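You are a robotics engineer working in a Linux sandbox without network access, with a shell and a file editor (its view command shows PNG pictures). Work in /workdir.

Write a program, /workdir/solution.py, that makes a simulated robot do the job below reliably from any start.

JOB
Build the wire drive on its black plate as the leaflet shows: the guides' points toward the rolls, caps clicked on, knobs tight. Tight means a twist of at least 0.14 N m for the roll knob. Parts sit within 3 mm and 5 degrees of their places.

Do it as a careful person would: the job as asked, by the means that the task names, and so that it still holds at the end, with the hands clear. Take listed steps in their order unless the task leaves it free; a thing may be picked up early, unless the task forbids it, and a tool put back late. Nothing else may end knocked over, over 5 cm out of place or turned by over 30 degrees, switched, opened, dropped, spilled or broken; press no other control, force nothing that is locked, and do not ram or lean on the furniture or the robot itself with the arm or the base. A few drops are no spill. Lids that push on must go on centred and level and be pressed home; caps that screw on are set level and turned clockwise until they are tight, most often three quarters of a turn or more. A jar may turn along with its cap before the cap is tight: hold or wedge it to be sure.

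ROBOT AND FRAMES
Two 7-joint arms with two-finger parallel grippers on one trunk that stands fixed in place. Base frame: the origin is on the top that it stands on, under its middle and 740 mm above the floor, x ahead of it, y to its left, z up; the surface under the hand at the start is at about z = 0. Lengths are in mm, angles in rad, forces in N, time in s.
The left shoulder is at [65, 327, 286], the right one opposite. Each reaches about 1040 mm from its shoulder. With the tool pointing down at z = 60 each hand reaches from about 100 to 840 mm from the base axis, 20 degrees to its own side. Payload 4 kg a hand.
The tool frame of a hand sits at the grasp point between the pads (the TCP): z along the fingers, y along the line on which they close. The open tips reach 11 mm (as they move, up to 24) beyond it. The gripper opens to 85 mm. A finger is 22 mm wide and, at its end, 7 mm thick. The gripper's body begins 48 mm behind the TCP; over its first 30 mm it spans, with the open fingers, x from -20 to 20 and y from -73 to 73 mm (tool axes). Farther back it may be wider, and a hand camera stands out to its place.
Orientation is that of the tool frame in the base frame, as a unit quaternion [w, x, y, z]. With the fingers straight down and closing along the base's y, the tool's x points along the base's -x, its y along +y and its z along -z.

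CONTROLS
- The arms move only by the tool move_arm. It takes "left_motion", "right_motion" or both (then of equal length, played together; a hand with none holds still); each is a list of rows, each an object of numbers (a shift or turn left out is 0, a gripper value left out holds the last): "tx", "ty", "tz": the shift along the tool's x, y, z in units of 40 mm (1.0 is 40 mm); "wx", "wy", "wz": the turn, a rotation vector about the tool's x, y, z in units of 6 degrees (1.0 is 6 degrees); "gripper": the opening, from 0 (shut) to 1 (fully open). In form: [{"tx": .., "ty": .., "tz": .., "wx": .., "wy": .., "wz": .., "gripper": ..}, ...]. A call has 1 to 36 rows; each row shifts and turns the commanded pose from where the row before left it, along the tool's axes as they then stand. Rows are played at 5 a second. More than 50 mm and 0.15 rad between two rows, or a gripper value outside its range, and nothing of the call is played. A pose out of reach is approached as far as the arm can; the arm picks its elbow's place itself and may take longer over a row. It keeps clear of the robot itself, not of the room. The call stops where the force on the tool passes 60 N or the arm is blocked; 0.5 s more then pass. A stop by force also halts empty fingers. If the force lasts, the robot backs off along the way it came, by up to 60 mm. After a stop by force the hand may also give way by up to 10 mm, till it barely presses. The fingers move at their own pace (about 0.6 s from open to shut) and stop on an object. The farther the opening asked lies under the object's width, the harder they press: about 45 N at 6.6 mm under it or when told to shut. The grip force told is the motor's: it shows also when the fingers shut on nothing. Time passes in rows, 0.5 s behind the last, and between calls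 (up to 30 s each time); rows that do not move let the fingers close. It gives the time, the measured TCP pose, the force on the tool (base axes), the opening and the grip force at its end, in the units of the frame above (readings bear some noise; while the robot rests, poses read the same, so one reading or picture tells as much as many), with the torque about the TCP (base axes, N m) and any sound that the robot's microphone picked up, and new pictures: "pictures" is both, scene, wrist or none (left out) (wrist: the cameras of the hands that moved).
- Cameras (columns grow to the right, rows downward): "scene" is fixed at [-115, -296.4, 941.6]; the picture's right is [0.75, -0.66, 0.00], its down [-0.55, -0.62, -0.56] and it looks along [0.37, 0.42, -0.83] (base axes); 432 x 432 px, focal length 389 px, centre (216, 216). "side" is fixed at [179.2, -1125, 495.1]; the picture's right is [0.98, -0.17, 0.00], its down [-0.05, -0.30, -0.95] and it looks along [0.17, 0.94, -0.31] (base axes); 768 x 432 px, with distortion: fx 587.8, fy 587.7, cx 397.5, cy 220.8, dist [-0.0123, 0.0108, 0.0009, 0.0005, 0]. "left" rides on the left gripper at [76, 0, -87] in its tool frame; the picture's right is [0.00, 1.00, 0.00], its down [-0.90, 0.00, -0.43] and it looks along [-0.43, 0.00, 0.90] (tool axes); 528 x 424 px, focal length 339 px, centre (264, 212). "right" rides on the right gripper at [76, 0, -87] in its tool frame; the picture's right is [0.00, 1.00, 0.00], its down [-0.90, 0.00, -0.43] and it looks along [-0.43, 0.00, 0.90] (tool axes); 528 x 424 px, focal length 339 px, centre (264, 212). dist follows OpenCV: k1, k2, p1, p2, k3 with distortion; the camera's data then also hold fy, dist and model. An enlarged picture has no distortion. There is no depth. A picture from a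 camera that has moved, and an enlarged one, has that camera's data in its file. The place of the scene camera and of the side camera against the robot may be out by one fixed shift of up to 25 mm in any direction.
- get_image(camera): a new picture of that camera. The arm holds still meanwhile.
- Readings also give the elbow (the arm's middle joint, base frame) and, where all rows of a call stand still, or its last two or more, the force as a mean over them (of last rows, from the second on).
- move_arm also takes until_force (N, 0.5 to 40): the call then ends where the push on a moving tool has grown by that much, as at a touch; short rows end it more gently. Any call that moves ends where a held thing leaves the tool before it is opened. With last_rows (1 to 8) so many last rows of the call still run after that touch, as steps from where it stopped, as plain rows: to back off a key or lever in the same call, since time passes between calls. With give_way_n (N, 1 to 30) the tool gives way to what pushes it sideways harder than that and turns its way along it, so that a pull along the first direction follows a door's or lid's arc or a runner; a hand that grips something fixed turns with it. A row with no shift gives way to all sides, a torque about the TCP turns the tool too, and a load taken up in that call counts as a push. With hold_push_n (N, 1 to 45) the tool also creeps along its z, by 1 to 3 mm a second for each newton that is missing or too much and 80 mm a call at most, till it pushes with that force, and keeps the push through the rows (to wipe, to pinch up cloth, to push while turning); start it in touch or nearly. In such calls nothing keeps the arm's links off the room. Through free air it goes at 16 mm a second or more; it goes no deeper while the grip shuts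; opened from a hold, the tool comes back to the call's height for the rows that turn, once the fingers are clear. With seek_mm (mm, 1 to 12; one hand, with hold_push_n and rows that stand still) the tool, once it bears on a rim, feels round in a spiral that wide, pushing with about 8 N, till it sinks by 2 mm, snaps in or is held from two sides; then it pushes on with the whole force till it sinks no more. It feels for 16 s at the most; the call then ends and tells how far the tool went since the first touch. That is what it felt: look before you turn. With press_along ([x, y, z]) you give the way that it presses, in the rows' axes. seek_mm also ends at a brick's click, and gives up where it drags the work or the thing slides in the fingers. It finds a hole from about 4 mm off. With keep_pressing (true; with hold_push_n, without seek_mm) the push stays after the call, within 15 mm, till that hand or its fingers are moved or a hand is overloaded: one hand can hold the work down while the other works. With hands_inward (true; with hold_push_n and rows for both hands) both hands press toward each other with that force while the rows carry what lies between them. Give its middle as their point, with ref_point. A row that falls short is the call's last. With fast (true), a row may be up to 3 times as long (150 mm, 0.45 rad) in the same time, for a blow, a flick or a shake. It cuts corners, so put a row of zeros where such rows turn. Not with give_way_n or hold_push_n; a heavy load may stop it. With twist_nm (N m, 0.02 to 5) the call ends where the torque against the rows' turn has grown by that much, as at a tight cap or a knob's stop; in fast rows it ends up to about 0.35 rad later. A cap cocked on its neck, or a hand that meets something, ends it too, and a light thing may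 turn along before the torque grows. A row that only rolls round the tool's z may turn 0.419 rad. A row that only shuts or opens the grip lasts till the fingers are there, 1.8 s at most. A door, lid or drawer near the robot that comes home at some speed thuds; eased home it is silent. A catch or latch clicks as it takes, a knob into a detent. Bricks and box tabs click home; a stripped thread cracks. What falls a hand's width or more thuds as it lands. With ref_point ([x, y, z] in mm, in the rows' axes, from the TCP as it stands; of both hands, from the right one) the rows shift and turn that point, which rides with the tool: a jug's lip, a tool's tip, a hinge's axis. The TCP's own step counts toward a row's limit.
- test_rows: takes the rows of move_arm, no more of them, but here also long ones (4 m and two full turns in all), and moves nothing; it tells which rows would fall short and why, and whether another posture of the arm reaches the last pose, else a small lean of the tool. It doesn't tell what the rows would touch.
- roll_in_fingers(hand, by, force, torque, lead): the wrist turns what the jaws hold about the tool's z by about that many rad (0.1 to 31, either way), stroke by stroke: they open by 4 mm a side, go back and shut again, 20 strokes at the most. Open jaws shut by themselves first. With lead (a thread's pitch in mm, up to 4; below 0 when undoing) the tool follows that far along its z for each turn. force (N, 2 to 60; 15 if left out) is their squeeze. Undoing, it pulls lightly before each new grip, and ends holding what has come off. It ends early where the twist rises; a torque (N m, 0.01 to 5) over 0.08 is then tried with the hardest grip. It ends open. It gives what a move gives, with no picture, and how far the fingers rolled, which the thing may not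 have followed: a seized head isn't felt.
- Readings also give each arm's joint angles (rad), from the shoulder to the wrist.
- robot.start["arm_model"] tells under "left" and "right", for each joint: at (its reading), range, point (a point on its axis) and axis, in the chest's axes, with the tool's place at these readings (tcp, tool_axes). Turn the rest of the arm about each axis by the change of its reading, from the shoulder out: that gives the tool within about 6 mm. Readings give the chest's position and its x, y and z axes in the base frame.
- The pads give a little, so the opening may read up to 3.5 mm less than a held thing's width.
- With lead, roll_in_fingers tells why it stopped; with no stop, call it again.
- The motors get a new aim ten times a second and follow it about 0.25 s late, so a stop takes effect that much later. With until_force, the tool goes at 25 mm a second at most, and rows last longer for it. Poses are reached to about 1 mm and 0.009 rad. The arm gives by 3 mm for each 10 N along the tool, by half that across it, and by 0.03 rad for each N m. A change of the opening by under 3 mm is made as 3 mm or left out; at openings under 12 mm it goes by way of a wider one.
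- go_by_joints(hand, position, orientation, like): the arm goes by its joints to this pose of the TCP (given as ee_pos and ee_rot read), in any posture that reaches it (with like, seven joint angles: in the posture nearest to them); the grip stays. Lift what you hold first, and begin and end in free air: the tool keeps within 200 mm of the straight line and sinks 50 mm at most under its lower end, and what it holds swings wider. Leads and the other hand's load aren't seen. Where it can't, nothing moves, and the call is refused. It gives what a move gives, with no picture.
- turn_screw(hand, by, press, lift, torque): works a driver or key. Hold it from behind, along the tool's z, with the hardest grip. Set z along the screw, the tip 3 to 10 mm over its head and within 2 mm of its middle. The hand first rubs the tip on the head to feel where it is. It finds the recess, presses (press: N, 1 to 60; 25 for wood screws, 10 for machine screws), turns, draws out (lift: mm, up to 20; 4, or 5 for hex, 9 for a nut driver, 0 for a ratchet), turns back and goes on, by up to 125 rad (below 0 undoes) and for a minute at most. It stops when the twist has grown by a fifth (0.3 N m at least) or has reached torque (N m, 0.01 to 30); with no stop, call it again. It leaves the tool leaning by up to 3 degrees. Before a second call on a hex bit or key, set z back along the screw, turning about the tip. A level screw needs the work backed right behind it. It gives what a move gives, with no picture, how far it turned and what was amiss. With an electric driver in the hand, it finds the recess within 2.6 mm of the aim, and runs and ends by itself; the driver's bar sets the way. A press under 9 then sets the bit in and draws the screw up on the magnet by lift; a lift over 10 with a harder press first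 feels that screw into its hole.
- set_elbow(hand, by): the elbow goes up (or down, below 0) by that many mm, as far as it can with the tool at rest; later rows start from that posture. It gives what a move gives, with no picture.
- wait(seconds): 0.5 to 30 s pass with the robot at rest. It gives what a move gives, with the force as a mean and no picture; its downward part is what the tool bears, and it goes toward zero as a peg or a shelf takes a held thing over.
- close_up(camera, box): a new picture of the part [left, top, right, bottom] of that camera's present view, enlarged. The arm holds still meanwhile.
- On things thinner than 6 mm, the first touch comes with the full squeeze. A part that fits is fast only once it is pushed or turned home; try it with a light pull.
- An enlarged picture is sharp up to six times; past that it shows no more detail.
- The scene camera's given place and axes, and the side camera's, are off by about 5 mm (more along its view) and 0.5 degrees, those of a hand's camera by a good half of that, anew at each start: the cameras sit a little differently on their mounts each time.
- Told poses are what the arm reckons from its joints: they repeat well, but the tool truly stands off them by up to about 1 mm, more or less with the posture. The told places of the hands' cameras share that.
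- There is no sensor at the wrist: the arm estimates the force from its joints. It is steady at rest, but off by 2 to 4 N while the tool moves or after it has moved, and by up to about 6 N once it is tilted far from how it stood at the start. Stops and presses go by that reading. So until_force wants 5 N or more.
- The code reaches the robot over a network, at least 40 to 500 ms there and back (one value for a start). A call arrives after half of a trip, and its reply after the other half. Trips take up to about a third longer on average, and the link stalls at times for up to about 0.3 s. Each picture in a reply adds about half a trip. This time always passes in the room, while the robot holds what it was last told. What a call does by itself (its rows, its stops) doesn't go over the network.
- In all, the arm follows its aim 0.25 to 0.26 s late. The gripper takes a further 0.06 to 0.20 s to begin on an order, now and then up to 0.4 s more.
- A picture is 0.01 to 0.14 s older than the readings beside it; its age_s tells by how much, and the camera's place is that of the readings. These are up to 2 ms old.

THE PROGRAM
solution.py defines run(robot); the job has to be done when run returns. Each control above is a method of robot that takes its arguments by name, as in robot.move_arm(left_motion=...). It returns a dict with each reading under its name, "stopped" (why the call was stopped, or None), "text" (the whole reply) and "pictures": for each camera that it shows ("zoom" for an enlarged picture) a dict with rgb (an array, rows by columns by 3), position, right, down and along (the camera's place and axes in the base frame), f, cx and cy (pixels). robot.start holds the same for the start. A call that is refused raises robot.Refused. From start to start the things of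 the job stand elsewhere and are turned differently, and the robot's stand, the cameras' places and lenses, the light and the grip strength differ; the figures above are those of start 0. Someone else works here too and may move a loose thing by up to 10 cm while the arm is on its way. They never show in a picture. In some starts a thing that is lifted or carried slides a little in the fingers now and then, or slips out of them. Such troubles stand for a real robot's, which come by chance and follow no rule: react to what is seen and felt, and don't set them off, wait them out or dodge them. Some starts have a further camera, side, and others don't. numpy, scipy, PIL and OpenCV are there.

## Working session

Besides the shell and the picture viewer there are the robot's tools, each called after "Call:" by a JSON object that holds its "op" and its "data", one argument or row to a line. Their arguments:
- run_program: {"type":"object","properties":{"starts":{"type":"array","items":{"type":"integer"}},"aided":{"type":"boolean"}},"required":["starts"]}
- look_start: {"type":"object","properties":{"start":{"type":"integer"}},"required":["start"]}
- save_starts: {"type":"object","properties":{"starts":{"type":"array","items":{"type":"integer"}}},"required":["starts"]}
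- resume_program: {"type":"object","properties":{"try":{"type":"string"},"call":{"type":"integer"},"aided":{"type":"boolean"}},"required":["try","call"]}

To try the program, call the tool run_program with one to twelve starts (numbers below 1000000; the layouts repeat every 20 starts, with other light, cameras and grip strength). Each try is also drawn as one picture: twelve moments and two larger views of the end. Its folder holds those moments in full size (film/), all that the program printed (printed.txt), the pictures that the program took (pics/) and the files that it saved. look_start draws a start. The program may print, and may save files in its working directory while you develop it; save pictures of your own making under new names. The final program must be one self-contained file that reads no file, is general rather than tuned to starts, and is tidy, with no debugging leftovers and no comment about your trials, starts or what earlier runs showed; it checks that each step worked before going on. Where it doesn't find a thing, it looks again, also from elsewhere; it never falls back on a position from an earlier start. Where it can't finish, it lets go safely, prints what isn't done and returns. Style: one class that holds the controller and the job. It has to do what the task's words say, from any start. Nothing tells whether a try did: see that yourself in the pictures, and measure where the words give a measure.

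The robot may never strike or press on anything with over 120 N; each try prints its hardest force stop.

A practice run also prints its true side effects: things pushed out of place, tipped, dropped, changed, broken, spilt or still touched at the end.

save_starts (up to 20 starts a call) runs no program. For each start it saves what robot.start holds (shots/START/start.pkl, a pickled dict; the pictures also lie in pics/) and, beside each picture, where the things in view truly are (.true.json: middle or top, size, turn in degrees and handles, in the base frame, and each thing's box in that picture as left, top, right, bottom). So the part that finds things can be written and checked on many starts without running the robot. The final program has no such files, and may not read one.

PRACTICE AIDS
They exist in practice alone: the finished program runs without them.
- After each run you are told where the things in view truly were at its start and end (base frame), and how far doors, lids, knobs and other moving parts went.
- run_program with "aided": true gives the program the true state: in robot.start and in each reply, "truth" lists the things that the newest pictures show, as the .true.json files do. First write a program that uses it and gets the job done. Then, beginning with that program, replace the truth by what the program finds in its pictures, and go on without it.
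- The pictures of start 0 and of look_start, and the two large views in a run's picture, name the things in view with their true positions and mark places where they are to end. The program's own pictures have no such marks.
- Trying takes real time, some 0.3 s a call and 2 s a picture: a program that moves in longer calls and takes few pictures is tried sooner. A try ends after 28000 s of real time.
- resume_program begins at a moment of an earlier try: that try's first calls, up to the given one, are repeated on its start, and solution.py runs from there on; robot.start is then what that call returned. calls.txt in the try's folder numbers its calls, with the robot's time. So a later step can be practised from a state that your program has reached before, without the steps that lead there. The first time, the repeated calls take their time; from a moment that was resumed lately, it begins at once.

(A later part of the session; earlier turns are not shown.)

```bash
cd /workdir; wc -l src/*; cat src/a_head.py
```

```text
  318 src/a_head.py
  554 src/b_vision.py
  705 src/c_job.py
 1577 total
"""Builds the wire drive on its plate, in the order of the leaflet.

The hand cameras find the plate, the leaflet and the loose parts. Each part is
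looked at closely, gripped, measured again in the fingers above its place and
pushed home. Lengths are in mm and angles in degrees unless noted.
"""
import itertools
from collections import Counter, namedtuple
from contextlib import suppress
from functools import partial
from types import SimpleNamespace

import cv2
import numpy as np
from scipy import ndimage
from scipy.linalg import null_space
from scipy.spatial import ConvexHull
from scipy.spatial.transform import Rotation

# ------------------------------------------------------------------ the kit

# body: the upright cylinders (radius, top) that make up a part's outline;
# reach: the radius it takes up on the table; width: what the fingers close on
# (for a guide, across its flat sides); tips: the fingertips' height over its foot,
# as a rule and where room is short; period: the turn after which it fits again,
# 0 if it fits at any.
Kind = namedtuple("Kind", "colour body reach width tips period")
KINDS = {
    "drive gear": Kind("brass", ((26.5, 10), (11, 24)), 27, 21.8, (12.5, 16), 90),
    "roll gear": Kind("grey", ((20.5, 10), (11, 24)), 21, 21.8, (12.5, 16), 0),
    "plain roll": Kind("orange", ((20, 13),), 20, 40, (3.5, 5.5), 0),
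    "grooved roll": Kind("green", ((20, 13),), 20, 40, (3.5, 3.5), 0),
    "inlet guide": Kind("blue", ((10, 42),), 26, 16, (27, 34), 360),
    "middle guide": Kind("white", ((7.7, 42),), 20, 12, (27, 34), 180),
    "outlet guide": Kind("red", ((10, 42),), 26, 16, (27, 34), 360),
    "cap": Kind("yellow", ((13.5, 15),), 14, 27, (4, 6), 0),
    "knob": Kind("grey", ((14, 3), (12.5, 28)), 14, 25, (17, 20), 0),
}
BORES = {"roll gear": 6.8, "plain roll": 11.8, "grooved roll": 11.8, "cap": 4.3, "knob": 3.3}  # their radii
SQUARE = ((5.75, -5.75), (5.75, 5.75), (-5.75, 5.75), (-5.75, -5.75))  # the drive gear's bore
# A guide is a block with brass cones along its x, 17 mm over its foot: (x, radius) at each cone's two ends.
POINT_AND_SOCKET = (((9, 3.25), (14, 3.25)), ((16, 3), (25, 1.1)), ((-9, 6), (-19, 6)))
TWO_POINTS = (((7, 3), (12, 3)), ((12, 3), (19, 1.1)), ((-7, 3), (-12, 3)), ((-12, 3), (-19, 1.1)))
GUIDES = {"inlet guide": POINT_AND_SOCKET, "middle guide": TWO_POINTS, "outlet guide": POINT_AND_SOCKET}
THREAD, PITCH = 5.5, 1.0  # how far a knob is screwed down, and how far for each turn
TIGHT = 0.22              # N m; the job asks for 0.14 at least

# The plate's frame: origin in the middle of its top, x along the arrow, y toward
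# the motor. A place gives the part's foot when it is home, the height at which
# it first meets the plate, and for a guide the way that its point faces.
Place = namedtuple("Place", "name kind foot entry facing")
PLATE_TOP = 50.0
FRONT, BACK, WIRE, SHAFT = -2.45, 38.5, 18.0, -33.8
PLACES = (
    Place("drive gear", "drive gear", (0, SHAFT, 0), 33, 0),
    Place("front left gear", "roll gear", (-35, FRONT, 0), 36, 0),
    Place("front right gear", "roll gear", (35, FRONT, 0), 36, 0),
    Place("back left gear", "roll gear", (-35, BACK, 0), 33, 0),
    Place("back right gear", "roll gear", (35, BACK, 0), 33, 0),
    Place("left plain roll", "plain roll", (-35, BACK, 10), 24, 0),
    Place("right plain roll", "plain roll", (35, BACK, 10), 24, 0),
    Place("left grooved roll", "grooved roll", (-35, FRONT, 10), 24, 0),
    Place("right grooved roll", "grooved roll", (35, FRONT, 10), 24, 0),
    Place("inlet guide", "inlet guide", (-74.9, WIRE, 0), 14, 0),
    Place("middle guide", "middle guide", (0, WIRE, 0), 14, 0),
    Place("outlet guide", "outlet guide", (74.9, WIRE, 0), 14, 180),
    Place("left cap", "cap", (-35, BACK, 24), 33, 0),
    Place("right cap", "cap", (35, BACK, 24), 33, 0),
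    Place("drive gear's cap", "cap", (0, SHAFT, 24), 33, 0),
    Place("left knob", "knob", (-35, FRONT, 24), 36, 0),
    Place("right knob", "knob", (35, FRONT, 24), 36, 0),
)
ARROW = ((80.1, -51.9), (65.75, -45.75), (65.75, -50.35), (39.9, -50.35),
         (39.9, -53.45), (65.75, -53.45), (65.75, -58.05))
HOUSING = ((-101, -71, -50), (101, 71, 0.5))
MOTOR = (15.5, -22.0, 117.0)     # a cylinder along y: its radius, the z of its axis, the y of its end
LEAFLET = (210.0, 139.0, 266.0)  # half its width; how far back and up its top edge is

# ---------------------------------------------------------------- the robot

SIDES = {"left": 1, "right": -1}
SHOULDER = {hand: np.array([60.0, 330.0 * side, 285.7]) for hand, side in SIDES.items()}
UPPER_ARM, FOREARM, WRIST_TO_TCP = 421.0, 314.0, 309.5
# The robot's own feet on the table, as upright cylinders (x, y, radius, top).
ROBOT_FEET = ((60, 330, 58, 330), (60, -330, 58, 330), (0, 0, 50, 330), (52, 0, 32, 105))
# Rounds of spots (x, y on a hand's own side, yaw) from above which the table is searched.
SCANS = (((300, 450, 180), (520, 380, 135), (400, 0, 90), (250, 130, 90)),
         ((150, 520, 150), (450, 500, 100), (560, 200, 200), (330, 200, 220), (120, 100, 30)))
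HOVER = 70.0  # a hand looks at a part from this far above its grip
LEANS = (0, 12, 22, 30, 38, -12, -22, -30, -38, 46, -46)  # the leans at which a hand may grip
STEEPEST = (-50.0, 70.0)  # a part is put down by a hand that leans no more than this
UPRIGHT = 6.0  # a part is fitted by a hand that leans no more than this
HIGH = 345.0  # at this height a hand is clear of everything on the table
UP = np.array([0.0, 0.0, 1.0])

# A hand's pose: the TCP, the turn about the vertical (unwrapped, so that it tells
# the wrist's winding) and the lean about the line on which the fingers close.
Pose = namedtuple("Pose", "at yaw lean")

# How a part rests on the table, in the frame of its yaw: its tilt about y, its twist
# about its own axis, and where its foot is.
Rest = namedtuple("Rest", "tilt twist foot")
STANDING = Rest(0.0, 0.0, np.zeros(3))

# A way to take a part: how good it is, the hand and its pose, the width that the
# fingers close on and their opening before that.
Grip = namedtuple("Grip", "merit part hand pose width opening")

# A part in the fingers: its foot in the tool's frame, the hand's lean at which it
# stands upright, its yaw less the hand's, and the opening that it keeps.
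Hold = namedtuple("Hold", "name foot lean twist width")


def turned(axis, degrees):
    """The matrix of a turn about x, y or z."""
    c, s = np.cos(np.radians(degrees)), np.sin(np.radians(degrees))
    return np.array({"x": [[1, 0, 0], [0, c, -s], [0, s, c]],
                     "y": [[c, 0, s], [0, 1, 0], [-s, 0, c]],
                     "z": [[c, -s, 0], [s, c, 0], [0, 0, 1]]}[axis], float)


def tool_axes(yaw, lean):
    """The axes of a hand that points down; its camera is on the side that faces away from the yaw."""
    return turned("z", yaw) @ turned("y", lean + 180)


def wrapped(degrees, period=360):
    return (degrees + period / 2) % period - period / 2


def heading(vector):
    return np.degrees(np.arctan2(vector[1], vector[0]))


def unit(vectors):
    return vectors / (np.linalg.norm(vectors, axis=-1, keepdims=True) + 1e-12)


def tip_reach(opening):
    """How far the fingertips stand beyond the TCP."""
    return 24.0 - 13.0 * ((opening - 10.0) / 75.0) ** 2


def finger_balls(opening, side):
    """Balls (x, y, z, radius) that fill one finger, in the tool's frame."""
    y, z = opening / 2, tip_reach(opening)
    balls = [(x, y + 3.8, z - d, 3.8) for x in (-7.2, 0, 7.2) for d in (3.8, 12, 22, 33)]
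    balls += [(x, y + 8, z - d, 5.5) for x in (-3, 3) for d in (12, 22, 32)]
    balls += [(0, y + 16, z - 52, 18), (0, 53, -66, 20), (0, 20, -70, 22)]
    return np.array(balls, float) * [1, side, 1, 1]


def hand_balls(opening):
    """Balls that fill the whole hand with its cameras, up to the wrist."""
    body = [(0, 0, z, 46) for z in range(-120, -340, -40)]
    body += [(84, 0, -102, 26), (55, 0, -116, 18), (-44, 0, -116, 30),
             (58, -28, -164, 28), (58, 28, -164, 28)]
    return np.vstack([finger_balls(opening, 1), finger_balls(opening, -1), body])


def finger_solids(opening):
    """The corners of boxes that cover both fingers, in the tool's frame."""
    y, z = opening / 2, tip_reach(opening)
    boxes = [box_corners((-11.5, y, z - 40), (11.5, y + 8.5, z + 0.5)),
             box_corners((-9, y + 4, z - 50), (9, y + 15, z - 5)),
             box_corners((-14, y + 2, z - 64), (14, y + 26, z - 42)),
             np.vstack([box_corners((-18, y + 1, z - 62), (18, y + 28, z - 52)),
                        box_corners((-18, min(y, 4), -80), (18, 72, -66))])]
    return [box * [1, side, 1] for box in boxes for side in (1, -1)]


def box_corners(low, high):
    return np.array(list(itertools.product(*zip(low, high))), float)


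def cylinder_corners(foot, radius, top):
    angles = np.linspace(0, 2 * np.pi, 16, endpoint=False)
    return foot + np.array([(radius * np.cos(a), radius * np.sin(a), z) for a in angles for z in (0, top)])


def placed(frame, points):
    """Points of an upright frame (x, y, z, yaw) in the base frame."""
    return np.asarray(points, float) @ turned("z", frame[3]).T + frame[:3]


def new_part(name, spot, error, yaw=None):
    """A part on the table; its yaw is None until it has been measured."""
    return SimpleNamespace(name=name, votes=Counter({name: 0.1}), spot=spot, error=error, yaw=yaw, rest=STANDING)


def on_axis(part, height):
    """The point of a part's own axis at this height over its foot."""
    return placed(np.r_[part.spot, part.yaw or 0], part.rest.foot + height * turned("y", part.rest.tilt)[:, 2])


def attitude(part, yaw):
    """A part's tilt and twist as a hand at this yaw has them."""
    turn = 0 if part.yaw is None else part.yaw - yaw
    axis = turned("z", turn) @ turned("y", part.rest.tilt)[:, 2]
    return heading(axis[[2, 0]]), part.rest.twist + turn


def fallen_rests(name):
    """The ways in which a guide can lie: on a flat side, or propped up by its brass."""
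    half = KINDS[name].width / 2
    profile = [(side * (half + 1), z) for side in (-1, 1) for z in (-21, 21)]
    profile += [(x, side * radius - 4) for _, (x, radius) in GUIDES[name] for side in (-1, 1)]
    ways = [(90, 90, half), (90, 270, half)]
    ways += [(heading([-z, x]), 0, -offset) for x, z, offset in ConvexHull(profile).equations if abs(x) > 0.1]
    return [Rest(tilt, twist, height * UP - 21 * turned("y", tilt)[:, 2]) for tilt, twist, height in ways]


def leaning_rest(name, tilt):
    """How a round part rests at this tilt, with its middle over its spot."""
    body, axes = KINDS[name].body, turned("y", tilt)
    lowest = min((cylinder_corners(np.zeros(3), *cylinder) @ axes[2]).min() for cylinder in body)
    return Rest(tilt, 0.0, np.array([-body[-1][1] / 2 * axes[0, 2], 0, -lowest]))


def raised(pose, by):
    return pose._replace(at=pose.at + by * UP)


def wrist_of(hand, pose):
    """The middle of the wrist, from the shoulder."""
    return pose.at - WRIST_TO_TCP * tool_axes(pose.yaw, pose.lean)[:, 2] - SHOULDER[hand]


def ease(hand, pose):
    """How far a pose lies within the elbow's range (mm) and the wrist's (degrees)."""
    wrist = wrist_of(hand, pose)
    span, winding = np.linalg.norm(wrist), SIDES[hand] * (pose.yaw - heading(wrist))
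    droop = np.arccos(np.clip((span ** 2 + FOREARM ** 2 - UPPER_ARM ** 2) / (2 * span * FOREARM), -1, 1))
    forearm = turned("z", heading(wrist)) @ turned("y", np.degrees(droop - np.arcsin(wrist[2] / span)))[:, 0]
    bend = np.degrees(np.arccos(np.clip(forearm @ tool_axes(pose.yaw, pose.lean)[:, 2], -1, 1)))
    return min(span - 255, 720 - span, 2 * (winding - 25), 2 * (335 - winding), 2 * (114 - bend))


def yaws_for(hand, point, step, first=0.0):
    """The yaws, step apart, that a wrist over this point can be wound to."""
    middle = heading(point - SHOULDER[hand]) + 180 * SIDES[hand]
    return [yaw for yaw in first % step + np.arange(-720, 720, step) if abs(yaw - middle) < 175]


def in_steps(poses):
    """The poses after the first, with as many between them as the rows' limits ask for."""
    path = []
    for a, b in zip(poses, poses[1:]):
        size = max(np.linalg.norm(b.at - a.at) / 40, np.hypot(b.yaw - a.yaw, b.lean - a.lean) / 7.5)
        count = int(np.ceil(size - 1e-3))
        path += [Pose(*(p + (q - p) * (k + 1) / count for p, q in zip(a, b))) for k in range(count)]
    return path or [poses[-1]]


def in_between(poses):
    """The poses, with two more between each pair."""
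    return [Pose(*(p + (q - p) * k / 3 for p, q in zip(a, b))) for a, b in zip(poses, poses[1:]) for k in (1, 2, 3)]


def lifted(hand, pose, height):
    """The pose raised to at least this height, away from the other arm and drawn in to stay within reach."""
    pose = raised(pose, max(0.0, height - pose.at[2]))
    apart = (pose.at - SHOULDER[hand] * [1, -1, 1]) * [1, 1, 0]
    pose = pose._replace(at=pose.at + max(0.55 * pose.at[2] - np.linalg.norm(apart), 0) * unit(apart))
    wrist = wrist_of(hand, pose)
    excess = np.hypot(*wrist[:2]) - np.sqrt(max(722 ** 2 - wrist[2] ** 2, 0))
    return pose._replace(at=pose.at - max(excess, 0) * unit(wrist * [1, 1, 0]))


def route(hand, start, goal, height):
    """A way up to this height, round the shoulder and down to the goal."""
    ends = []
    for pose in (start, goal):
        wrist = wrist_of(hand, lifted(hand, pose, height))
        ends.append(np.array([np.hypot(*wrist[:2]), heading(wrist), wrist[2], pose.yaw, pose.lean]))
    change = abs(ends[1] - ends[0])
    sweep = np.radians(change[1]) * max(ends[0][0], ends[1][0])
    count = int(max(np.linalg.norm([change[0], sweep, change[2]]) / 38, np.hypot(*change[3:]) / 7.4)) + 2
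    crossing = []
    for radius, azimuth, z, yaw, lean in np.linspace(*ends, count):
        wrist = SHOULDER[hand] + turned("z", azimuth) @ [radius, 0, z]
        crossing.append(Pose(wrist + WRIST_TO_TCP * tool_axes(yaw, lean)[:, 2], yaw, lean))
    return in_steps([start, *crossing, goal])


def grip_pose(tips, width, yaw, lean):
    """The hand's pose with its fingertips closed on this point; leaning, it uses the lower corner of its pads."""
    aside = -np.clip(lean / 3, -5, 5)
    tips = tips + (max(2 - tips[2], 0) + (11 - abs(aside)) * abs(np.sin(np.radians(lean)))) * UP
    return Pose(tips - tool_axes(yaw, lean) @ [aside, 0, tip_reach(width)], yaw, lean)


def held_corners(hold, margin=0.0):
    """The corners of a cylinder round the held part, in the tool's frame."""
    kind = KINDS[hold.name]
    corners = cylinder_corners(-margin * UP, kind.reach + margin, kind.body[-1][1] + 2 * margin)
    return corners @ tool_axes(0, hold.lean) + hold.foot


def carry_pose(hold, foot, yaw):
    """The hand's pose, at this yaw, that has the held part upright on this spot."""
    return Pose(foot - tool_axes(yaw, hold.lean) @ hold.foot, yaw, hold.lean)


def landing_pose(hold, spot, yaw):
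    """The hand's pose that has the held part as nearly upright as it can, and it or the hand just on the table."""
    lean, balls = np.clip(hold.lean, *STEEPEST), hand_balls(hold.width)
    part, centres = (points @ tool_axes(yaw, lean).T for points in (held_corners(hold), balls[:, :3]))
    return Pose(spot - [*part.mean(0)[:2], min(*part[:, 2], *(centres[:, 2] - balls[:, 3]))], yaw, lean)


def much_the_same(pose, other):
    near = np.linalg.norm(other.at - pose.at) < 30
    return near and abs(other.yaw - pose.yaw) < 40 and abs(other.lean - pose.lean) < 15


def best_of(grips):
    return max(filter(None, grips), key=lambda grip: grip.merit, default=None)
```

```bash
cd /workdir; cat src/b_vision.py
```

```text
# ---------------------------------------------------------------- pictures

def camera_axes(picture):
    return Rotation.from_matrix(np.array([picture["right"], picture["down"], picture["along"]]).T).as_matrix()


def project(view, points):
    """The pixels at which these points show."""
    local = (np.asarray(points, float) - view.origin) @ view.axes
    return view.centre + view.f * local[..., :2] / np.maximum(local[..., 2:], 1.0)


def cast(view, pixels, height):
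    """Where the rays through these pixels meet the level plane at this height."""
    flat = (np.asarray(pixels, float) - view.centre) / view.f
    rays = np.concatenate([flat, np.ones(flat.shape[:-1] + (1,))], -1) @ view.axes.T
    return view.origin + rays * (height - view.origin[2]) / np.minimum(rays[..., 2:], -0.05)


def remounted(view, mount):
    """The view with its camera shifted (mm) and turned (rad) in its own axes."""
    return SimpleNamespace(**{**vars(view), "origin": view.origin + view.axes @ mount[:3],
                              "axes": view.axes @ Rotation.from_rotvec(mount[3:]).as_matrix()})


def reframed(view, origin, axes):
    """The view in the frame that has this origin and these axes."""
    return SimpleNamespace(**{**vars(view), "origin": (view.origin - origin) @ axes, "axes": axes.T @ view.axes})


def lookup(image, pixels):
    """The image's values at these pixels, zero outside of it."""
    u, v = np.floor(pixels[..., 0]).astype(int), np.floor(pixels[..., 1]).astype(int)
    inside = (u >= 0) & (u < image.shape[1]) & (v >= 0) & (v < image.shape[0])
    values = image[np.where(inside, v, 0), np.where(inside, u, 0)]
    return values * (inside if image.ndim == 2 else inside[..., None])


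def shadow_of(view, *solids):
    """Mask of the pixels that convex solids, given by their corners, cover."""
    mask = np.zeros(view.rgb.shape[:2], np.uint8)
    for corners in solids:
        if ((corners - view.origin) @ view.axes[:, 2]).max() > 10:
            pixels = np.clip(project(view, corners) - 0.5, -3e4, 3e4)
            cv2.fillConvexPoly(mask, cv2.convexHull(np.round(pixels * 8).astype(np.int32)), 1, shift=3)
    return mask > 0


def grown(mask, pixels):
    size = 2 * max(1, int(round(pixels))) + 1
    return cv2.dilate(mask.astype(np.uint8), cv2.getStructuringElement(cv2.MORPH_ELLIPSE, (size, size))) > 0


def colour_masks(view):
    """Sorts the pixels by colour, against the table top's colour in this very picture."""
    log = np.log(cv2.GaussianBlur(view.rgb.astype(np.float32), (0, 0), 0.7) + 8)
    warm, tan, light = log[..., 0] - log[..., 1], log[..., 1] - log[..., 2], log.mean(2)
    table = (tan > 0.16) & (tan < 0.6) & (warm > -0.03) & (warm < 0.33) & (light > 4.1)
    if table.sum() < 500:
        table = np.ones_like(table)
    for spread in (0.15, 0.08):
        near = np.hypot(warm - np.median(warm[table]), tan - np.median(tan[table])) < spread
        table = table & near if (table & near).any() else table
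    warm, tan, light = (x - np.median(x[table]) for x in (warm, tan, light))
    golden = (abs(warm) < 0.28) & (tan > 0.11)
    masks = {
        "table": (np.hypot(warm, tan) < 0.095) & (light > -0.9),
        "green": (warm < -0.35) & (tan > -0.15),
        "blue": (warm < -0.12) & (tan < -0.42),
        "red": (warm > 0.35) & (tan < 0.05 + 0.25 * warm),
        "orange": (warm > 0.28) & (tan > 0.05 + 0.25 * warm),
        "yellow": golden & (tan > 0.42 - 0.35 * light),
        "brass": golden & (tan < 0.42 - 0.35 * light),
    }
    vivid = masks["green"] | masks["blue"] | masks["red"]
    halo = grown(cv2.morphologyEx(vivid.astype(np.uint8), cv2.MORPH_OPEN, np.ones((3, 3))), 2)
    grey = ((tan < -0.075) | (light < -0.9)) & (abs(warm + 0.07) < 0.25) & (tan < 0.25) & ~halo
    gleam = cv2.morphologyEx(light, cv2.MORPH_TOPHAT, np.ones((45, 45))) * (grey & (light > -0.2))
    white = gleam > np.maximum(0.13, 0.4 * ndimage.maximum_filter(gleam, 35))
    slope = np.linalg.norm([cv2.Sobel(log, -1, *order) / 8 for order in ((1, 0), (0, 1))], axis=(0, 3))
    return SimpleNamespace(light=light, slope=slope, grey=grey, white=white, **masks)


def blobs(mask):
    """The mask's patches, with their holes filled."""
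    solid = ndimage.binary_fill_holes(cv2.morphologyEx(mask.astype(np.uint8), cv2.MORPH_CLOSE, np.ones((3, 3))))
    solid = cv2.morphologyEx(solid.astype(np.uint8), cv2.MORPH_OPEN, np.ones((3, 3)))
    count, labels, stats, _ = cv2.connectedComponentsWithStats(solid, connectivity=4)
    return [labels == label for label in range(1, count) if stats[label, cv2.CC_STAT_AREA] > 40]


def middle_of(mask):
    moments = cv2.moments(mask.astype(np.uint8), True)
    return np.array([moments["m10"], moments["m01"]]) / max(moments["m00"], 1) + 0.5


def outline_of(view, name, spot):
    """The pixels that show a standing part's colour."""
    if name == "middle guide":  # only its top is white: its sides mirror the table
        return shadow_of(view, cylinder_corners(spot + 40.5 * UP, 7.4, 1.5))
    return shadow_of(view, *(cylinder_corners(spot, *cylinder) for cylinder in KINDS[name].body))


def match_part(view, blob, name):
    """Where a part of this kind would stand to give this patch, and how well it would (0 to 1)."""
    colours, middle = view.colours, middle_of(blob)
    spot = cast(view, middle, 0.4 * KINDS[name].body[-1][1]) * [1, 1, 0]
    scale = scale_at(view, spot)
    for _ in range(3):
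        outline = outline_of(view, name, spot)
        seen = outline & ~view.hidden
        if not seen.any():
            return spot, 0.0
        spot = spot + cast(view, middle, 0) - cast(view, middle_of(seen), 0)
    rim = grown(outline, 9 * scale) & ~grown(outline, 3 * scale) & ~view.hidden
    whole_border = grown(blob, 1) & grown(~blob, 1)
    border = whole_border & ~grown(view.hidden, 2)
    light, brass = np.median(colours.light[blob]), colours.brass & (name in GUIDES)
    points = brass[shadow_of(view, cylinder_corners(spot + 14 * UP, 20, 6))].sum() / scale ** 2
    telling = {"knob": light < -0.6, "roll gear": light > -1.3, "middle guide": 5 < points < 220}.get(name, True)
    if not (telling and rim.any() and border.any()) or np.percentile(colours.slope[border], 35) < 0.03:
        return spot, 0.0
    overlap, around = (blob & seen).sum() / (blob | seen).sum(), (colours.table | brass)[rim].mean()
    return spot, overlap * min(1.0, around / 0.7) * (border.sum() / whole_border.sum()) ** 0.5


def stands_out(view, blob, scale):
    """Whether a patch, whatever its shape, is a thing of its own on the table."""
    rim = grown(blob, 10 * scale) & ~grown(blob, 5 * scale) & ~view.hidden
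    sharp = np.percentile(view.colours.slope[grown(blob, 1) & grown(~blob, 1)], 50) > 0.05
    return sharp and blob.sum() > 150 * scale ** 2 and view.colours.table[rim].sum() > 0.75 * rim.sum()


def loose_parts(view, sought):
    """The parts on the table in a view: (kind, spot, score) for each; the kind that is sought may lie any way up."""
    found, best = [], []
    for colour in sorted({kind.colour for kind in KINDS.values()}):
        names = [name for name in KINDS if KINDS[name].colour == colour]
        for blob, name in itertools.product(blobs(getattr(view.colours, colour) & ~view.hidden), names):
            middle = cast(view, middle_of(blob), 12) * [1, 1, 0]
            scale, far = scale_at(view, middle), np.linalg.norm((middle - view.origin)[:2])
            if view.origin[2] > 0.75 * far and 90 < blob.sum() / scale ** 2 < 4500:
                spot, score = match_part(view, blob, name)
                if name == sought and score < 0.72 and stands_out(view, blob, scale):
                    spot, score = middle, max(score, 0.51)
                found.append((name, spot, score))
    for name, spot, score in sorted(found, key=lambda candidate: -candidate[2]):
        if score > 0.5 and all(np.linalg.norm(spot - other[1]) > 28 for other in best):
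            best.append((name, spot, score))
    return best


def find_plate(views):
    """The plate's rough frame, from its dark top and white arrow, or None."""
    step = 2.0
    xs, ys = np.arange(40, 720, step), np.arange(-480, 480, step)
    grid = np.stack([*np.meshgrid(xs, ys), np.full((len(ys), len(xs)), PLATE_TOP)], -1)
    dark, seen, light = (np.zeros(grid.shape[:2], np.float32) for _ in range(3))
    for view in views:
        pixels, free = project(view, grid), ~view.fingers
        dark += lookup(view.colours.grey & (view.colours.light < -0.25) & free, pixels)
        light += lookup(view.colours.light * free, pixels)
        seen += lookup(free, pixels)
    evidence, light = (2 * dark - seen) / np.maximum(seen, 1), light / np.maximum(seen, 1)
    local = np.stack(np.meshgrid(*[np.arange(-75, 76) * step] * 2), -1)
    best = (0.0, None)
    for yaw in range(0, 180, 2):
        outside = (abs(local @ turned("z", yaw)[:2, :2]) - [100, 70]).max(-1)
        inner, rim = outside < 0, (outside > 0) & (outside < 22)
        match = cv2.filter2D(evidence, -1, (inner / inner.sum() - rim / rim.sum()).astype(np.float32))
        row, column = np.unravel_index(match.argmax(), match.shape)
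        if match[row, column] > best[0]:
            best = (match[row, column], (xs[column], ys[row], yaw))
    if best[0] < 0.7:
        return None
    x, y, yaw = best[1]
    light = ndimage.maximum_filter(light, 5)
    arrow = np.array([(u, ARROW[0][1]) for u in range(44, 76, 2)])

    def arrow_light(angle):
        return lookup(light, (arrow @ turned("z", angle)[:2, :2].T + [x - xs[0], y - ys[0]]) / step + 0.5).mean()

    return np.array([x, y, PLATE_TOP, wrapped(max((yaw, yaw + 180), key=arrow_light))])


def find_leaflet(views, plate):
    """The leaflet's frame: origin in the middle of its lower edge, y away from its reader."""
    half, back, top = LEAFLET
    slope = np.array([0, back, top]) / np.hypot(back, top)
    paper = [(u, 0, 0) + slope * s for u in np.linspace(4 - half, half - 4, 30) for s in (3, 6)]
    paper += [(u * (half - 4), 0, 0) + slope * s for u in (-1, 1) for s in range(15, 200, 15)]
    table = [(u, -v, 0) for u in np.linspace(-half, half, 30) for v in (4, 9)]
    table += [(u * (half + 6), 0, 0) + slope * s for u in (-1, 1) for s in range(0, 50, 4)]
    maps = []
    for view in views:
        white = view.colours.grey & (view.colours.light > -0.3)
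        contrast = (white.astype(np.float32) - view.colours.table) * ~view.fingers
        maps.append(cv2.GaussianBlur(contrast, (0, 0), 1.5))
    points, signs = np.array(paper + table), np.r_[np.ones(len(paper)), -np.ones(len(table))]
    best = np.array([*placed(plate, [0, 165, 0])[:2], plate[3]])
    for steps, counts in (((7, 14, 2.5), (11, 7, 6)), ((2, 3, 0.6), (4, 5, 4))):
        shifts = np.array(list(itertools.product(*(np.arange(-n, n + 1) * s for s, n in zip(steps[:2], counts)))))
        options = []
        for yaw in best[2] + np.arange(-counts[2], counts[2] + 1) * steps[2]:
            spots = points @ turned("z", yaw).T + np.c_[best[:2] + shifts, np.zeros(len(shifts))][:, None]
            score = sum(lookup(m, project(view, spots)) @ signs for m, view in zip(maps, views))
            options.append((score.max(), *(best[:2] + shifts[score.argmax()]), yaw))
        best = np.array(max(options)[1:])
    return np.array([*best[:2], 0.0, best[2]])


# ------------------------------------------------- fitting edges to pictures
# An edge model takes the camera's place in the thing's own frame and gives
# points on the edges that show from there, with the edges' directions.

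def line(start, end, count, trim=0.12):
    start, end = np.array(start, float), np.array(end, float)
    points = start + np.linspace(trim, 1 - trim, count)[:, None] * (end - start)
    return points, np.tile(unit(end - start), (count, 1))


def polygon(corners, z, counts, trim=0.12):
    ends = zip(corners, [*corners[1:], corners[0]], itertools.cycle(counts))
    return [line((*a, z), (*b, z), count, trim) for a, b, count in ends]


def arc(radius, z, count, middle=0.0, span=360.0):
    angles = np.radians(middle + span * ((np.arange(count) + 0.5) / count - 0.5))
    c, s, zero = np.cos(angles), np.sin(angles), np.zeros(count)
    return np.c_[radius * c, radius * s, zero + z], np.c_[-s, c, zero]


def lip(radius, z, bevel, count, eye):
    """A top's chamfered edge (bevel below 0 in a bore): the chamfer's middle where it shows."""
    points, directions = arc(1.0, 0.0, count)
    shown = 0.25 + 0.25 * np.sign(bevel) * points @ unit(eye * [1, 1, 0])
    return points * (radius + shown * bevel)[:, None] + np.outer(z - shown * abs(bevel), UP), directions


def rounded(edge, radius, eye):
    """The outline of a rod of this radius round an edge that runs anticlockwise."""
    points, directions = edge
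    return points + radius * unit(np.cross(directions, eye - points)), directions


def flanks(radius, low, high, eye, count):
    """The two straight sides of an upright cylinder."""
    spread = np.degrees(np.arccos(min(1.0, radius / max(np.linalg.norm(eye[:2]), 1e-6))))
    feet = [turned("z", heading(eye) + side * spread)[:, 0] * radius for side in (-1, 1)]
    return [line(foot + low * UP, foot + high * UP, count) for foot in feet]


def plate_edges(eye):
    """The plate's arrow and its rounded rim."""
    edges = polygon(ARROW, 0.3, (6, 2, 10, 2, 10, 2, 6), 0.25)
    corners = [(95.9, -65.9), (95.9, 65.9), (-95.9, 65.9), (-95.9, -65.9)]
    for points, directions in polygon(corners, -3.8, (22, 30), 0.04):
        facing = np.cross(directions[0], UP) @ (eye - points[0]) > 0
        edges.append(rounded((points - facing * 4.55 * UP, directions), 4.1, eye))
    return edges


def block_edges(name, eye):
    """The edges of a guide's block, which are rounded by 1 mm, but for the stretches that its brass may hide."""
    half, edges = np.array([KINDS[name].width / 2, KINDS[name].width / 2 - 1, 20]), []
    for k, *signs in itertools.product(range(3), (1, -1), (1, -1)):
        along, *faces = np.roll(np.eye(3), -k, 0) * np.c_[[1, *signs]]
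        middle = 21 * UP + sum(faces) * half
        facing = [(eye - middle) @ face > 0 for face in faces]
        points, directions = line(middle - along * half, middle + along * half, 20 if k == 2 else 12, 0.05)
        outward = unit(sum(faces) if all(facing) else np.cross(along, eye - middle))
        clear = abs(points[:, 2] - 17.5) > 7
        if middle[2] < 20 and eye[2] > 1:
            clear = (abs((points - middle) @ along) > 0.65 * half[k]) & (middle[0] >= 0)
        if any(facing) and not (all(facing) and k == 2):
            edges.append((points[clear] + outward * np.sign(outward @ sum(faces)), directions[clear]))
    return edges


def brass_edges(name, eye):
    """The flanks of a guide's brass cones, and the rim where one leaves the block."""
    aside, edges = unit(np.cross([1, 0, 0], eye - 17 * UP)), []
    for cone in GUIDES[name]:
        start, root = cone[0]
        if eye[0] * np.sign(start) > -25:
            edges += [line(*([x, 0, 17] + side * radius * aside for x, radius in cone), 8) for side in (1, -1)]
        if eye[0] * np.sign(start) > 25 and abs(start) < 10:
            points, directions = arc(root, start, 10, heading((eye - 17 * UP)[1:]), 120)
            edges.append((np.roll(points, 1, 1) + 17 * UP, np.roll(directions, 1, 1)))
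    return edges


def whole_edges(name, eye):
    """A part's edges together with those of a guide's brass."""
    return part_edges(name, eye) + (brass_edges(name, eye) if name in GUIDES else [])


def round_edges(name, eye):
    """The rims and sides of a round part from any side: what its body doesn't hide, evenly spread as they show."""
    body, bore, edges, low = KINDS[name].body, BORES.get(name), [], 0
    for radius, top in body:
        edges += [arc(radius - 0.3, z, int(6 * radius)) for z in (low, top) if z in (0, top)]
        edges += flanks(radius, low, top, eye, top - low)
        low = top
    for z in (0,) if name == "cap" else (0, low):
        edges += [arc(bore, z, 60)] if bore else polygon(SQUARE, z, (12,))
    if name.endswith("gear"):  # wherever the teeth stand, they give lines along the rim and toward the axis
        (radius, top), outward = body[0], arc(1.0, 0, 70)[0]
        edges += [(outward * (radius - 1.4) + z * UP, outward) for z in (0, top)]
        edges += [(outward * radius + z * UP, 0 * outward + UP) for z in (2.5, 7.5)]
    points, directions = (np.vstack(column) for column in zip(*edges))
    rays = unit(eye - points)
    x, y, z = (points[:, None] + rays[:, None] * np.arange(1.0, 45, 2)[:, None]).T
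    hidden = np.any([(np.hypot(x, y) < radius - 0.4) & (z > 0) & (z < top) for radius, top in body], axis=(0, 1))
    cells = np.round(rays[~hidden] @ null_space([eye]) * np.linalg.norm(eye) / 1.5)
    spread = np.unique(cells, axis=0, return_index=True)[1]
    return [(points[~hidden][spread], directions[~hidden][spread])]


def fallen_edges(name, rest, eye):
    """The edges of a part that has fallen over."""
    axes = turned("y", rest.tilt) @ turned("z", rest.twist)
    edges = (whole_edges if name in GUIDES else round_edges)(name, (eye - rest.foot) @ axes)
    return [(points @ axes.T + rest.foot, directions @ axes.T) for points, directions in edges]


def part_edges(name, eye):
    """The edges that show best on an upright part: its rims, its bore and its sides."""
    near = heading(eye)
    if name.endswith("gear"):
        bore = polygon(SQUARE, 24, (14,)) if name == "drive gear" else [lip(BORES[name], 24, -0.5, 50, eye)]
        return [*bore, lip(10.48, 24, 0.5, 40, eye), *flanks(11, 12, 23, eye, 6)]
    if name.endswith("roll"):
        return [lip(19.53, 13, 0.5, 60, eye), lip(11.8, 13, -0.5, 40, eye), arc(20, 0.5, 20, near, 120)]
    if name == "cap":
        return [rounded(arc(11.3, 12.8, 44, near + 180, 190), 2.2, eye), arc(13.4, 0.2, 36, near, 150)]
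    if name == "knob":
        return [arc(3.3, 27.7, 30), arc(12.05, 27.6, 50), arc(13.9, 0.4, 26, near, 140)]
    return block_edges(name, eye)


def pose_axes(pose):
    """The axes of a thing's pose (x, y, z, yaw, tilt about x, tilt about y)."""
    return turned("x", pose[4]) @ turned("y", pose[5]) @ turned("z", pose[3])


def edge_points(view, model, pose):
    edges = model((view.origin - pose[:3]) @ pose_axes(pose))
    return tuple(np.vstack(column) for column in zip(*edges))


def traced(view, edges, pose):
    """The pixels of a thing's edge points, and the edges' normals there."""
    axes = pose_axes(pose)
    pixels = project(view, edges[0] @ axes.T + pose[:3])
    along = unit(project(view, (edges[0] + 0.1 * edges[1]) @ axes.T + pose[:3]) - pixels)
    return pixels, np.c_[-along[:, 1], along[:, 0]]


def scale_at(view, point):
    """Pixels for each mm at this point."""
    return view.f / ((point[:3] - view.origin) @ view.axes[:, 2])


def smoothed(view, pixels):
    return cv2.GaussianBlur(np.log(view.rgb.astype(np.float32) + 14), (0, 0), max(pixels, 0.7))


def nearest_edges(image, pixels, normals, reach):
    """How far along each normal the clearest edge lies, and how clear it is."""
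    offsets = np.linspace(-reach, reach, 41)
    samples = (pixels[:, None] + normals[:, None] * offsets[:, None] - 0.5).astype(np.float32)
    profile = cv2.remap(image, samples[..., 0], samples[..., 1], cv2.INTER_LINEAR, borderMode=cv2.BORDER_REPLICATE)
    gap = int(np.clip(round(10 / reach), 1, 5))
    slope = np.linalg.norm(profile[:, 2 * gap:] - profile[:, :-2 * gap], axis=2) / (gap * reach / 10)
    offsets = offsets[gap:-gap]
    peak = (slope * np.exp(-0.5 * (offsets / reach) ** 2)).argmax(1)
    height = slope[np.arange(len(peak)), peak]
    crest = np.maximum(slope - 0.8 * height[:, None], 0) * (abs(offsets - offsets[peak, None]) < 0.4 * reach)
    inside = ((pixels > 3) & (pixels < np.array(image.shape[1::-1]) - 3)).all(1)
    height = height * inside * (peak > 0) * (peak < len(offsets) - 1)
    return (crest * offsets).sum(1) / (crest.sum(1) + 1e-9), height


def fit_edges(views, model, guess, spread, reaches, blur):
    """Fits a thing's pose to its edges in the views.

    guess and spread hold the pose's six numbers and may go on with six for the
    camera's mount; a spread of zero holds a number fixed. Gives the numbers and the
    share of the edge points in sight that the pictures bear out.
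    """
    guess, spread = (np.r_[x, np.zeros(12 - len(x))] for x in (guess, spread))
    free, state = np.flatnonzero(spread), guess.copy()
    images = [smoothed(view, blur * scale_at(view, guess)) for view in views]

    def misfit(numbers, matches):
        return np.concatenate([((traced(remounted(view, numbers[6:]), edges, numbers)[0] - found) * normals).sum(1)
                               / scale for view, edges, found, normals, scale in matches])

    for reach in reaches:
        matches, weights, in_sight = [], [], 0
        for view, image in zip(views, images):
            seen_from, scale = remounted(view, state[6:]), scale_at(view, state)
            edges = edge_points(seen_from, model, state)
            pixels, normals = traced(seen_from, edges, state)
            offsets, clear = nearest_edges(image, pixels, normals, max(reach * scale, 2.0))
            visible = lookup(~view.fingers, pixels)
            in_sight += visible.sum()
            clear = clear * max(1.0, blur * scale) * visible
            matches.append((view, edges, pixels + normals * offsets[:, None], normals, scale))
            weights.append(np.where(clear > 0.025, clear / (clear + 0.05), 0))
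        weights, noise = np.concatenate(weights), reach / 4
        for _ in range(3):
            errors = misfit(state, matches)
            slopes = np.stack([(misfit(state + np.eye(12)[k] * spread[k] * 1e-3, matches) - errors) * 1e3
                               for k in free], 1)
            trust = weights / (1 + (errors / noise) ** 2) / (4 * noise) ** 2
            pull = slopes.T @ (trust * errors) + (state - guess)[free] / spread[free]
            state[free] -= spread[free] * np.linalg.solve(slopes.T * trust @ slopes + np.eye(len(free)), pull)
    borne_out = (abs(misfit(state, matches)) < 0.45) & (weights > 0)
    return state, borne_out.sum() / max(in_sight, 0.3 * len(weights))


def level_grid(reach, step):
    """Level shifts, about step apart, up to reach in x and y."""
    ranges = [np.linspace(-limit, limit, 2 * int(limit / step) + 1) for limit in reach]
    return np.array(list(itertools.product(*ranges, [0])))


def edge_strengths(view, model, poses, shifts):
    """For each pose and shift: how clear an edge (0 to 1) the picture has along each of a thing's edge points."""
    scale = scale_at(view, poses[0])
    image = smoothed(view, 0.45 * scale)
    dx, dy = (cv2.Sobel(image, -1, *order) * ~view.fingers[..., None] * scale / 8 for order in ((1, 0), (0, 1)))
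    tensor = np.stack([(dx * dx).sum(2), (dx * dy).sum(2), (dy * dy).sum(2)], -1)
    for pose in poses:
        edges = edge_points(view, model, pose)
        normals = traced(view, edges, pose)[1]
        values = lookup(tensor, project(view, edges[0] @ pose_axes(pose).T + pose[:3] + shifts[:, None]))
        across = np.maximum((values * np.c_[normals[:, 0] ** 2, 2 * normals.prod(1), normals[:, 1] ** 2]).sum(-1), 0)
        along = np.maximum(values[..., 0] + values[..., 2] - across, 0)
        strength = np.maximum(np.sqrt(across) - np.sqrt(along), 0)
        yield strength / (strength + 0.15)


def search_edges(view, model, poses, reach, step=0.6):
    """The pose, of these shifted level by up to reach, that lays a thing's edges best on the picture."""
    shifts = level_grid(reach, step)
    scores = np.array([strengths.mean(1) for strengths in edge_strengths(view, model, poses, shifts)])
    pose, shift = np.unravel_index(scores.argmax(), scores.shape)
    return poses[pose] + np.r_[shifts[shift], 0, 0, 0]


def find_on_plate(views, name, plate):
    """The spot on the plate where the views show a loose part, standing or lying, or None."""
    spots, scores = placed(plate, level_grid((100, 70), 1.5)), []
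    for tilt, period in ((0, KINDS[name].period), (90, 360)):
        model = partial(fallen_edges, name, leaning_rest(name, tilt)._replace(twist=tilt))
        poses = [np.r_[plate[:3], yaw, 0, 0] for yaw in range(0, period or 1, 12)]
        scores.append([[(clear - 0.2).sum(1) for clear in edge_strengths(view, model, poses, spots - plate[:3])]
                       for view in views])
    scores = np.maximum(np.hstack(scores), 0).sum(0).max(0)
    best = spots[scores.argmax()]
    return best if scores.max() > 1.3 * scores[np.linalg.norm(spots - best, axis=1) > 20].max() + 12 else None


def fit_part(view, model, guess, spread):
    """Fits a part's pose to an enlarged picture."""
    pose, share = fit_edges([view], model, guess, spread, (1.5, 0.9, 0.6, 0.6), 0.15)
    return pose[:6], share


def measure_standing(view, name, spot):
    """The pose of a part that stands near this spot, and the share of its edges that show."""
    model, period = partial(part_edges, name), KINDS[name].period
    poses = [np.r_[spot, yaw, 0, 0] for yaw in range(0, min(period, 180) + 1, 6)]
    pose, share = fit_part(view, model, search_edges(view, model, poses, (7.2, 7.2)), [2, 2, 0.5, 5 * (period > 0)])
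    if period == 360:
        pose = search_edges(view, partial(brass_edges, name), [pose, pose + [0, 0, 0, 180, 0, 0]], (0, 0))
        share = max(share, fit_part(view, partial(whole_edges, name), pose, [2, 2, 0.5, 5])[1])
    if name == "cap":  # upside down, it has the same outline but shows its bore
        bore = next(edge_strengths(view, lambda eye: [arc(BORES[name], 15, 30)], [pose], level_grid((1.8, 1.8), 0.4)))
        share *= bore.mean(1).max() < 0.3
    return pose, share


def measure_fallen(view, name, spot):
    """The pose of a guide that lies near this spot, how it rests, and the share of its edges that show."""
    poses, options = [np.r_[spot, yaw, 0, 0] for yaw in range(0, 360, 6)], []
    for rest in fallen_rests(name):
        model = partial(fallen_edges, name, rest)
        pose, share = fit_part(view, model, search_edges(view, model, poses, (14, 14), 0.9), [2, 2, 0.5, 5])
        options.append((pose, rest, share))
    return max(options, key=lambda option: option[2])


def measure_tumbled(view, name, spot):
    """The pose of a round part near this spot, whichever way up it is, how it rests, and how much speaks for it."""
    options = []
    for tilt in (0, 30, 45, 60, 75, 90) + (() if name.endswith("roll") else (105, 120, 135, 150, 180)):
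        rest, loose = leaning_rest(name, tilt), 5 * (tilt % 180 > 0)
        model = partial(fallen_edges, name, rest)
        poses = [np.r_[spot, yaw, 0, 0] for yaw in range(0, 360 if loose else 90, 8)]
        guess = search_edges(view, model, poses, (14, 14), 0.9)
        pose, share = fit_edges([view], model, guess, [2, 2, 4, 5, loose, loose], (2.2, 1.5, 0.9, 0.6, 0.6), 0.15)
        evidence = (next(edge_strengths(view, model, [pose], np.zeros((1, 3)))) - 0.1).sum() * share
        axis, foot = (pose_axes(pose) @ vector for vector in (turned("y", tilt)[:, 2], rest.foot))
        if loose:
            pose[3], tilt = heading(axis), np.degrees(np.arccos(axis[2]))
        rest = Rest(tilt, 0.0, (foot + (pose[2] - spot[2]) * UP) @ turned("z", pose[3]))
        options.append((pose[:6], rest, evidence * (1 if abs(wrapped(tilt, 90)) < 6 else 0.85)))
    return max(options, key=lambda option: option[2])


def identify(view, name, spot):
    """The kind, pose and rest of the part near this spot, which was taken for this kind, or None."""
    alike = [other for other in KINDS if KINDS[other].colour == KINDS[name].colour]
    name, pose, share = max(((name, *measure_standing(view, name, spot)) for name in alike), key=lambda r: r[2])
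    if name in GUIDES and share < 0.85:
        *fallen, fallen_share = measure_fallen(view, name, spot)
        if fallen_share > max(share + 0.08, 0.62):
            return name, *fallen
    elif share < 0.8:
        other, *tumbled, evidence = max(((name, *measure_tumbled(view, name, spot)) for name in alike),
                                        key=lambda r: r[3])
        if evidence > (14 if other.endswith("gear") else 28) and (tumbled[1].tilt > 20 or share < 0.62):
            return other, *tumbled
    return (name, pose, STANDING) if share > 0.62 else None


def measure_held(view, name, gripped):
    """The pose of a part in the fingers, in a view in the upright hand's frame: as gripped, slid down or tipped."""
    model, twist, up = partial(whole_edges, name), 4 * (name == "drive gear"), pose_axes(gripped)[:, 2]
    pose, share = fit_part(view, model, gripped, [1, 1, 0.3, twist, 0, 0.3])
    lower = [gripped - np.r_[drop * up, 0, 0, 0] for drop in np.arange(1.5, 15, 0.75)]
    slid, slid_share = fit_part(view, model, search_edges(view, model, lower, (0, 0.6)), [0.15, 0.5, 2, twist, 0, 1])
    stayed = abs(pose[0] - gripped[0]) < 1.2 and share > slid_share - 0.15
    if not stayed and share < slid_share + 0.15:
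        pose, share = slid, slid_share
    if share < 0.7:
        pivot = (KINDS[name].tips[0] + 5) * up
        askew = [gripped + np.r_[pivot - turned("y", tilt) @ pivot, 0, 0, tilt] for tilt in range(-36, 37, 3)]
        tipped = fit_part(view, model, search_edges(view, model, askew, (6, 0.6)), [1, 0.5, 1.5, twist, 0, 3])
        if tipped[1] > max(share + 0.15, 0.75):
            return tipped
    return pose, share


def measure_at_home(view, name, foot, yaw):
    """The pose of a part that should sit on this spot, and the share of its edges that show."""
    model = partial(part_edges, name)
    guess = search_edges(view, model, [np.r_[foot, yaw, 0, 0]], (1.8, 1.8))
    return fit_part(view, model, guess, [1, 1, 0.7, 3 * (KINDS[name].period > 0)])
```

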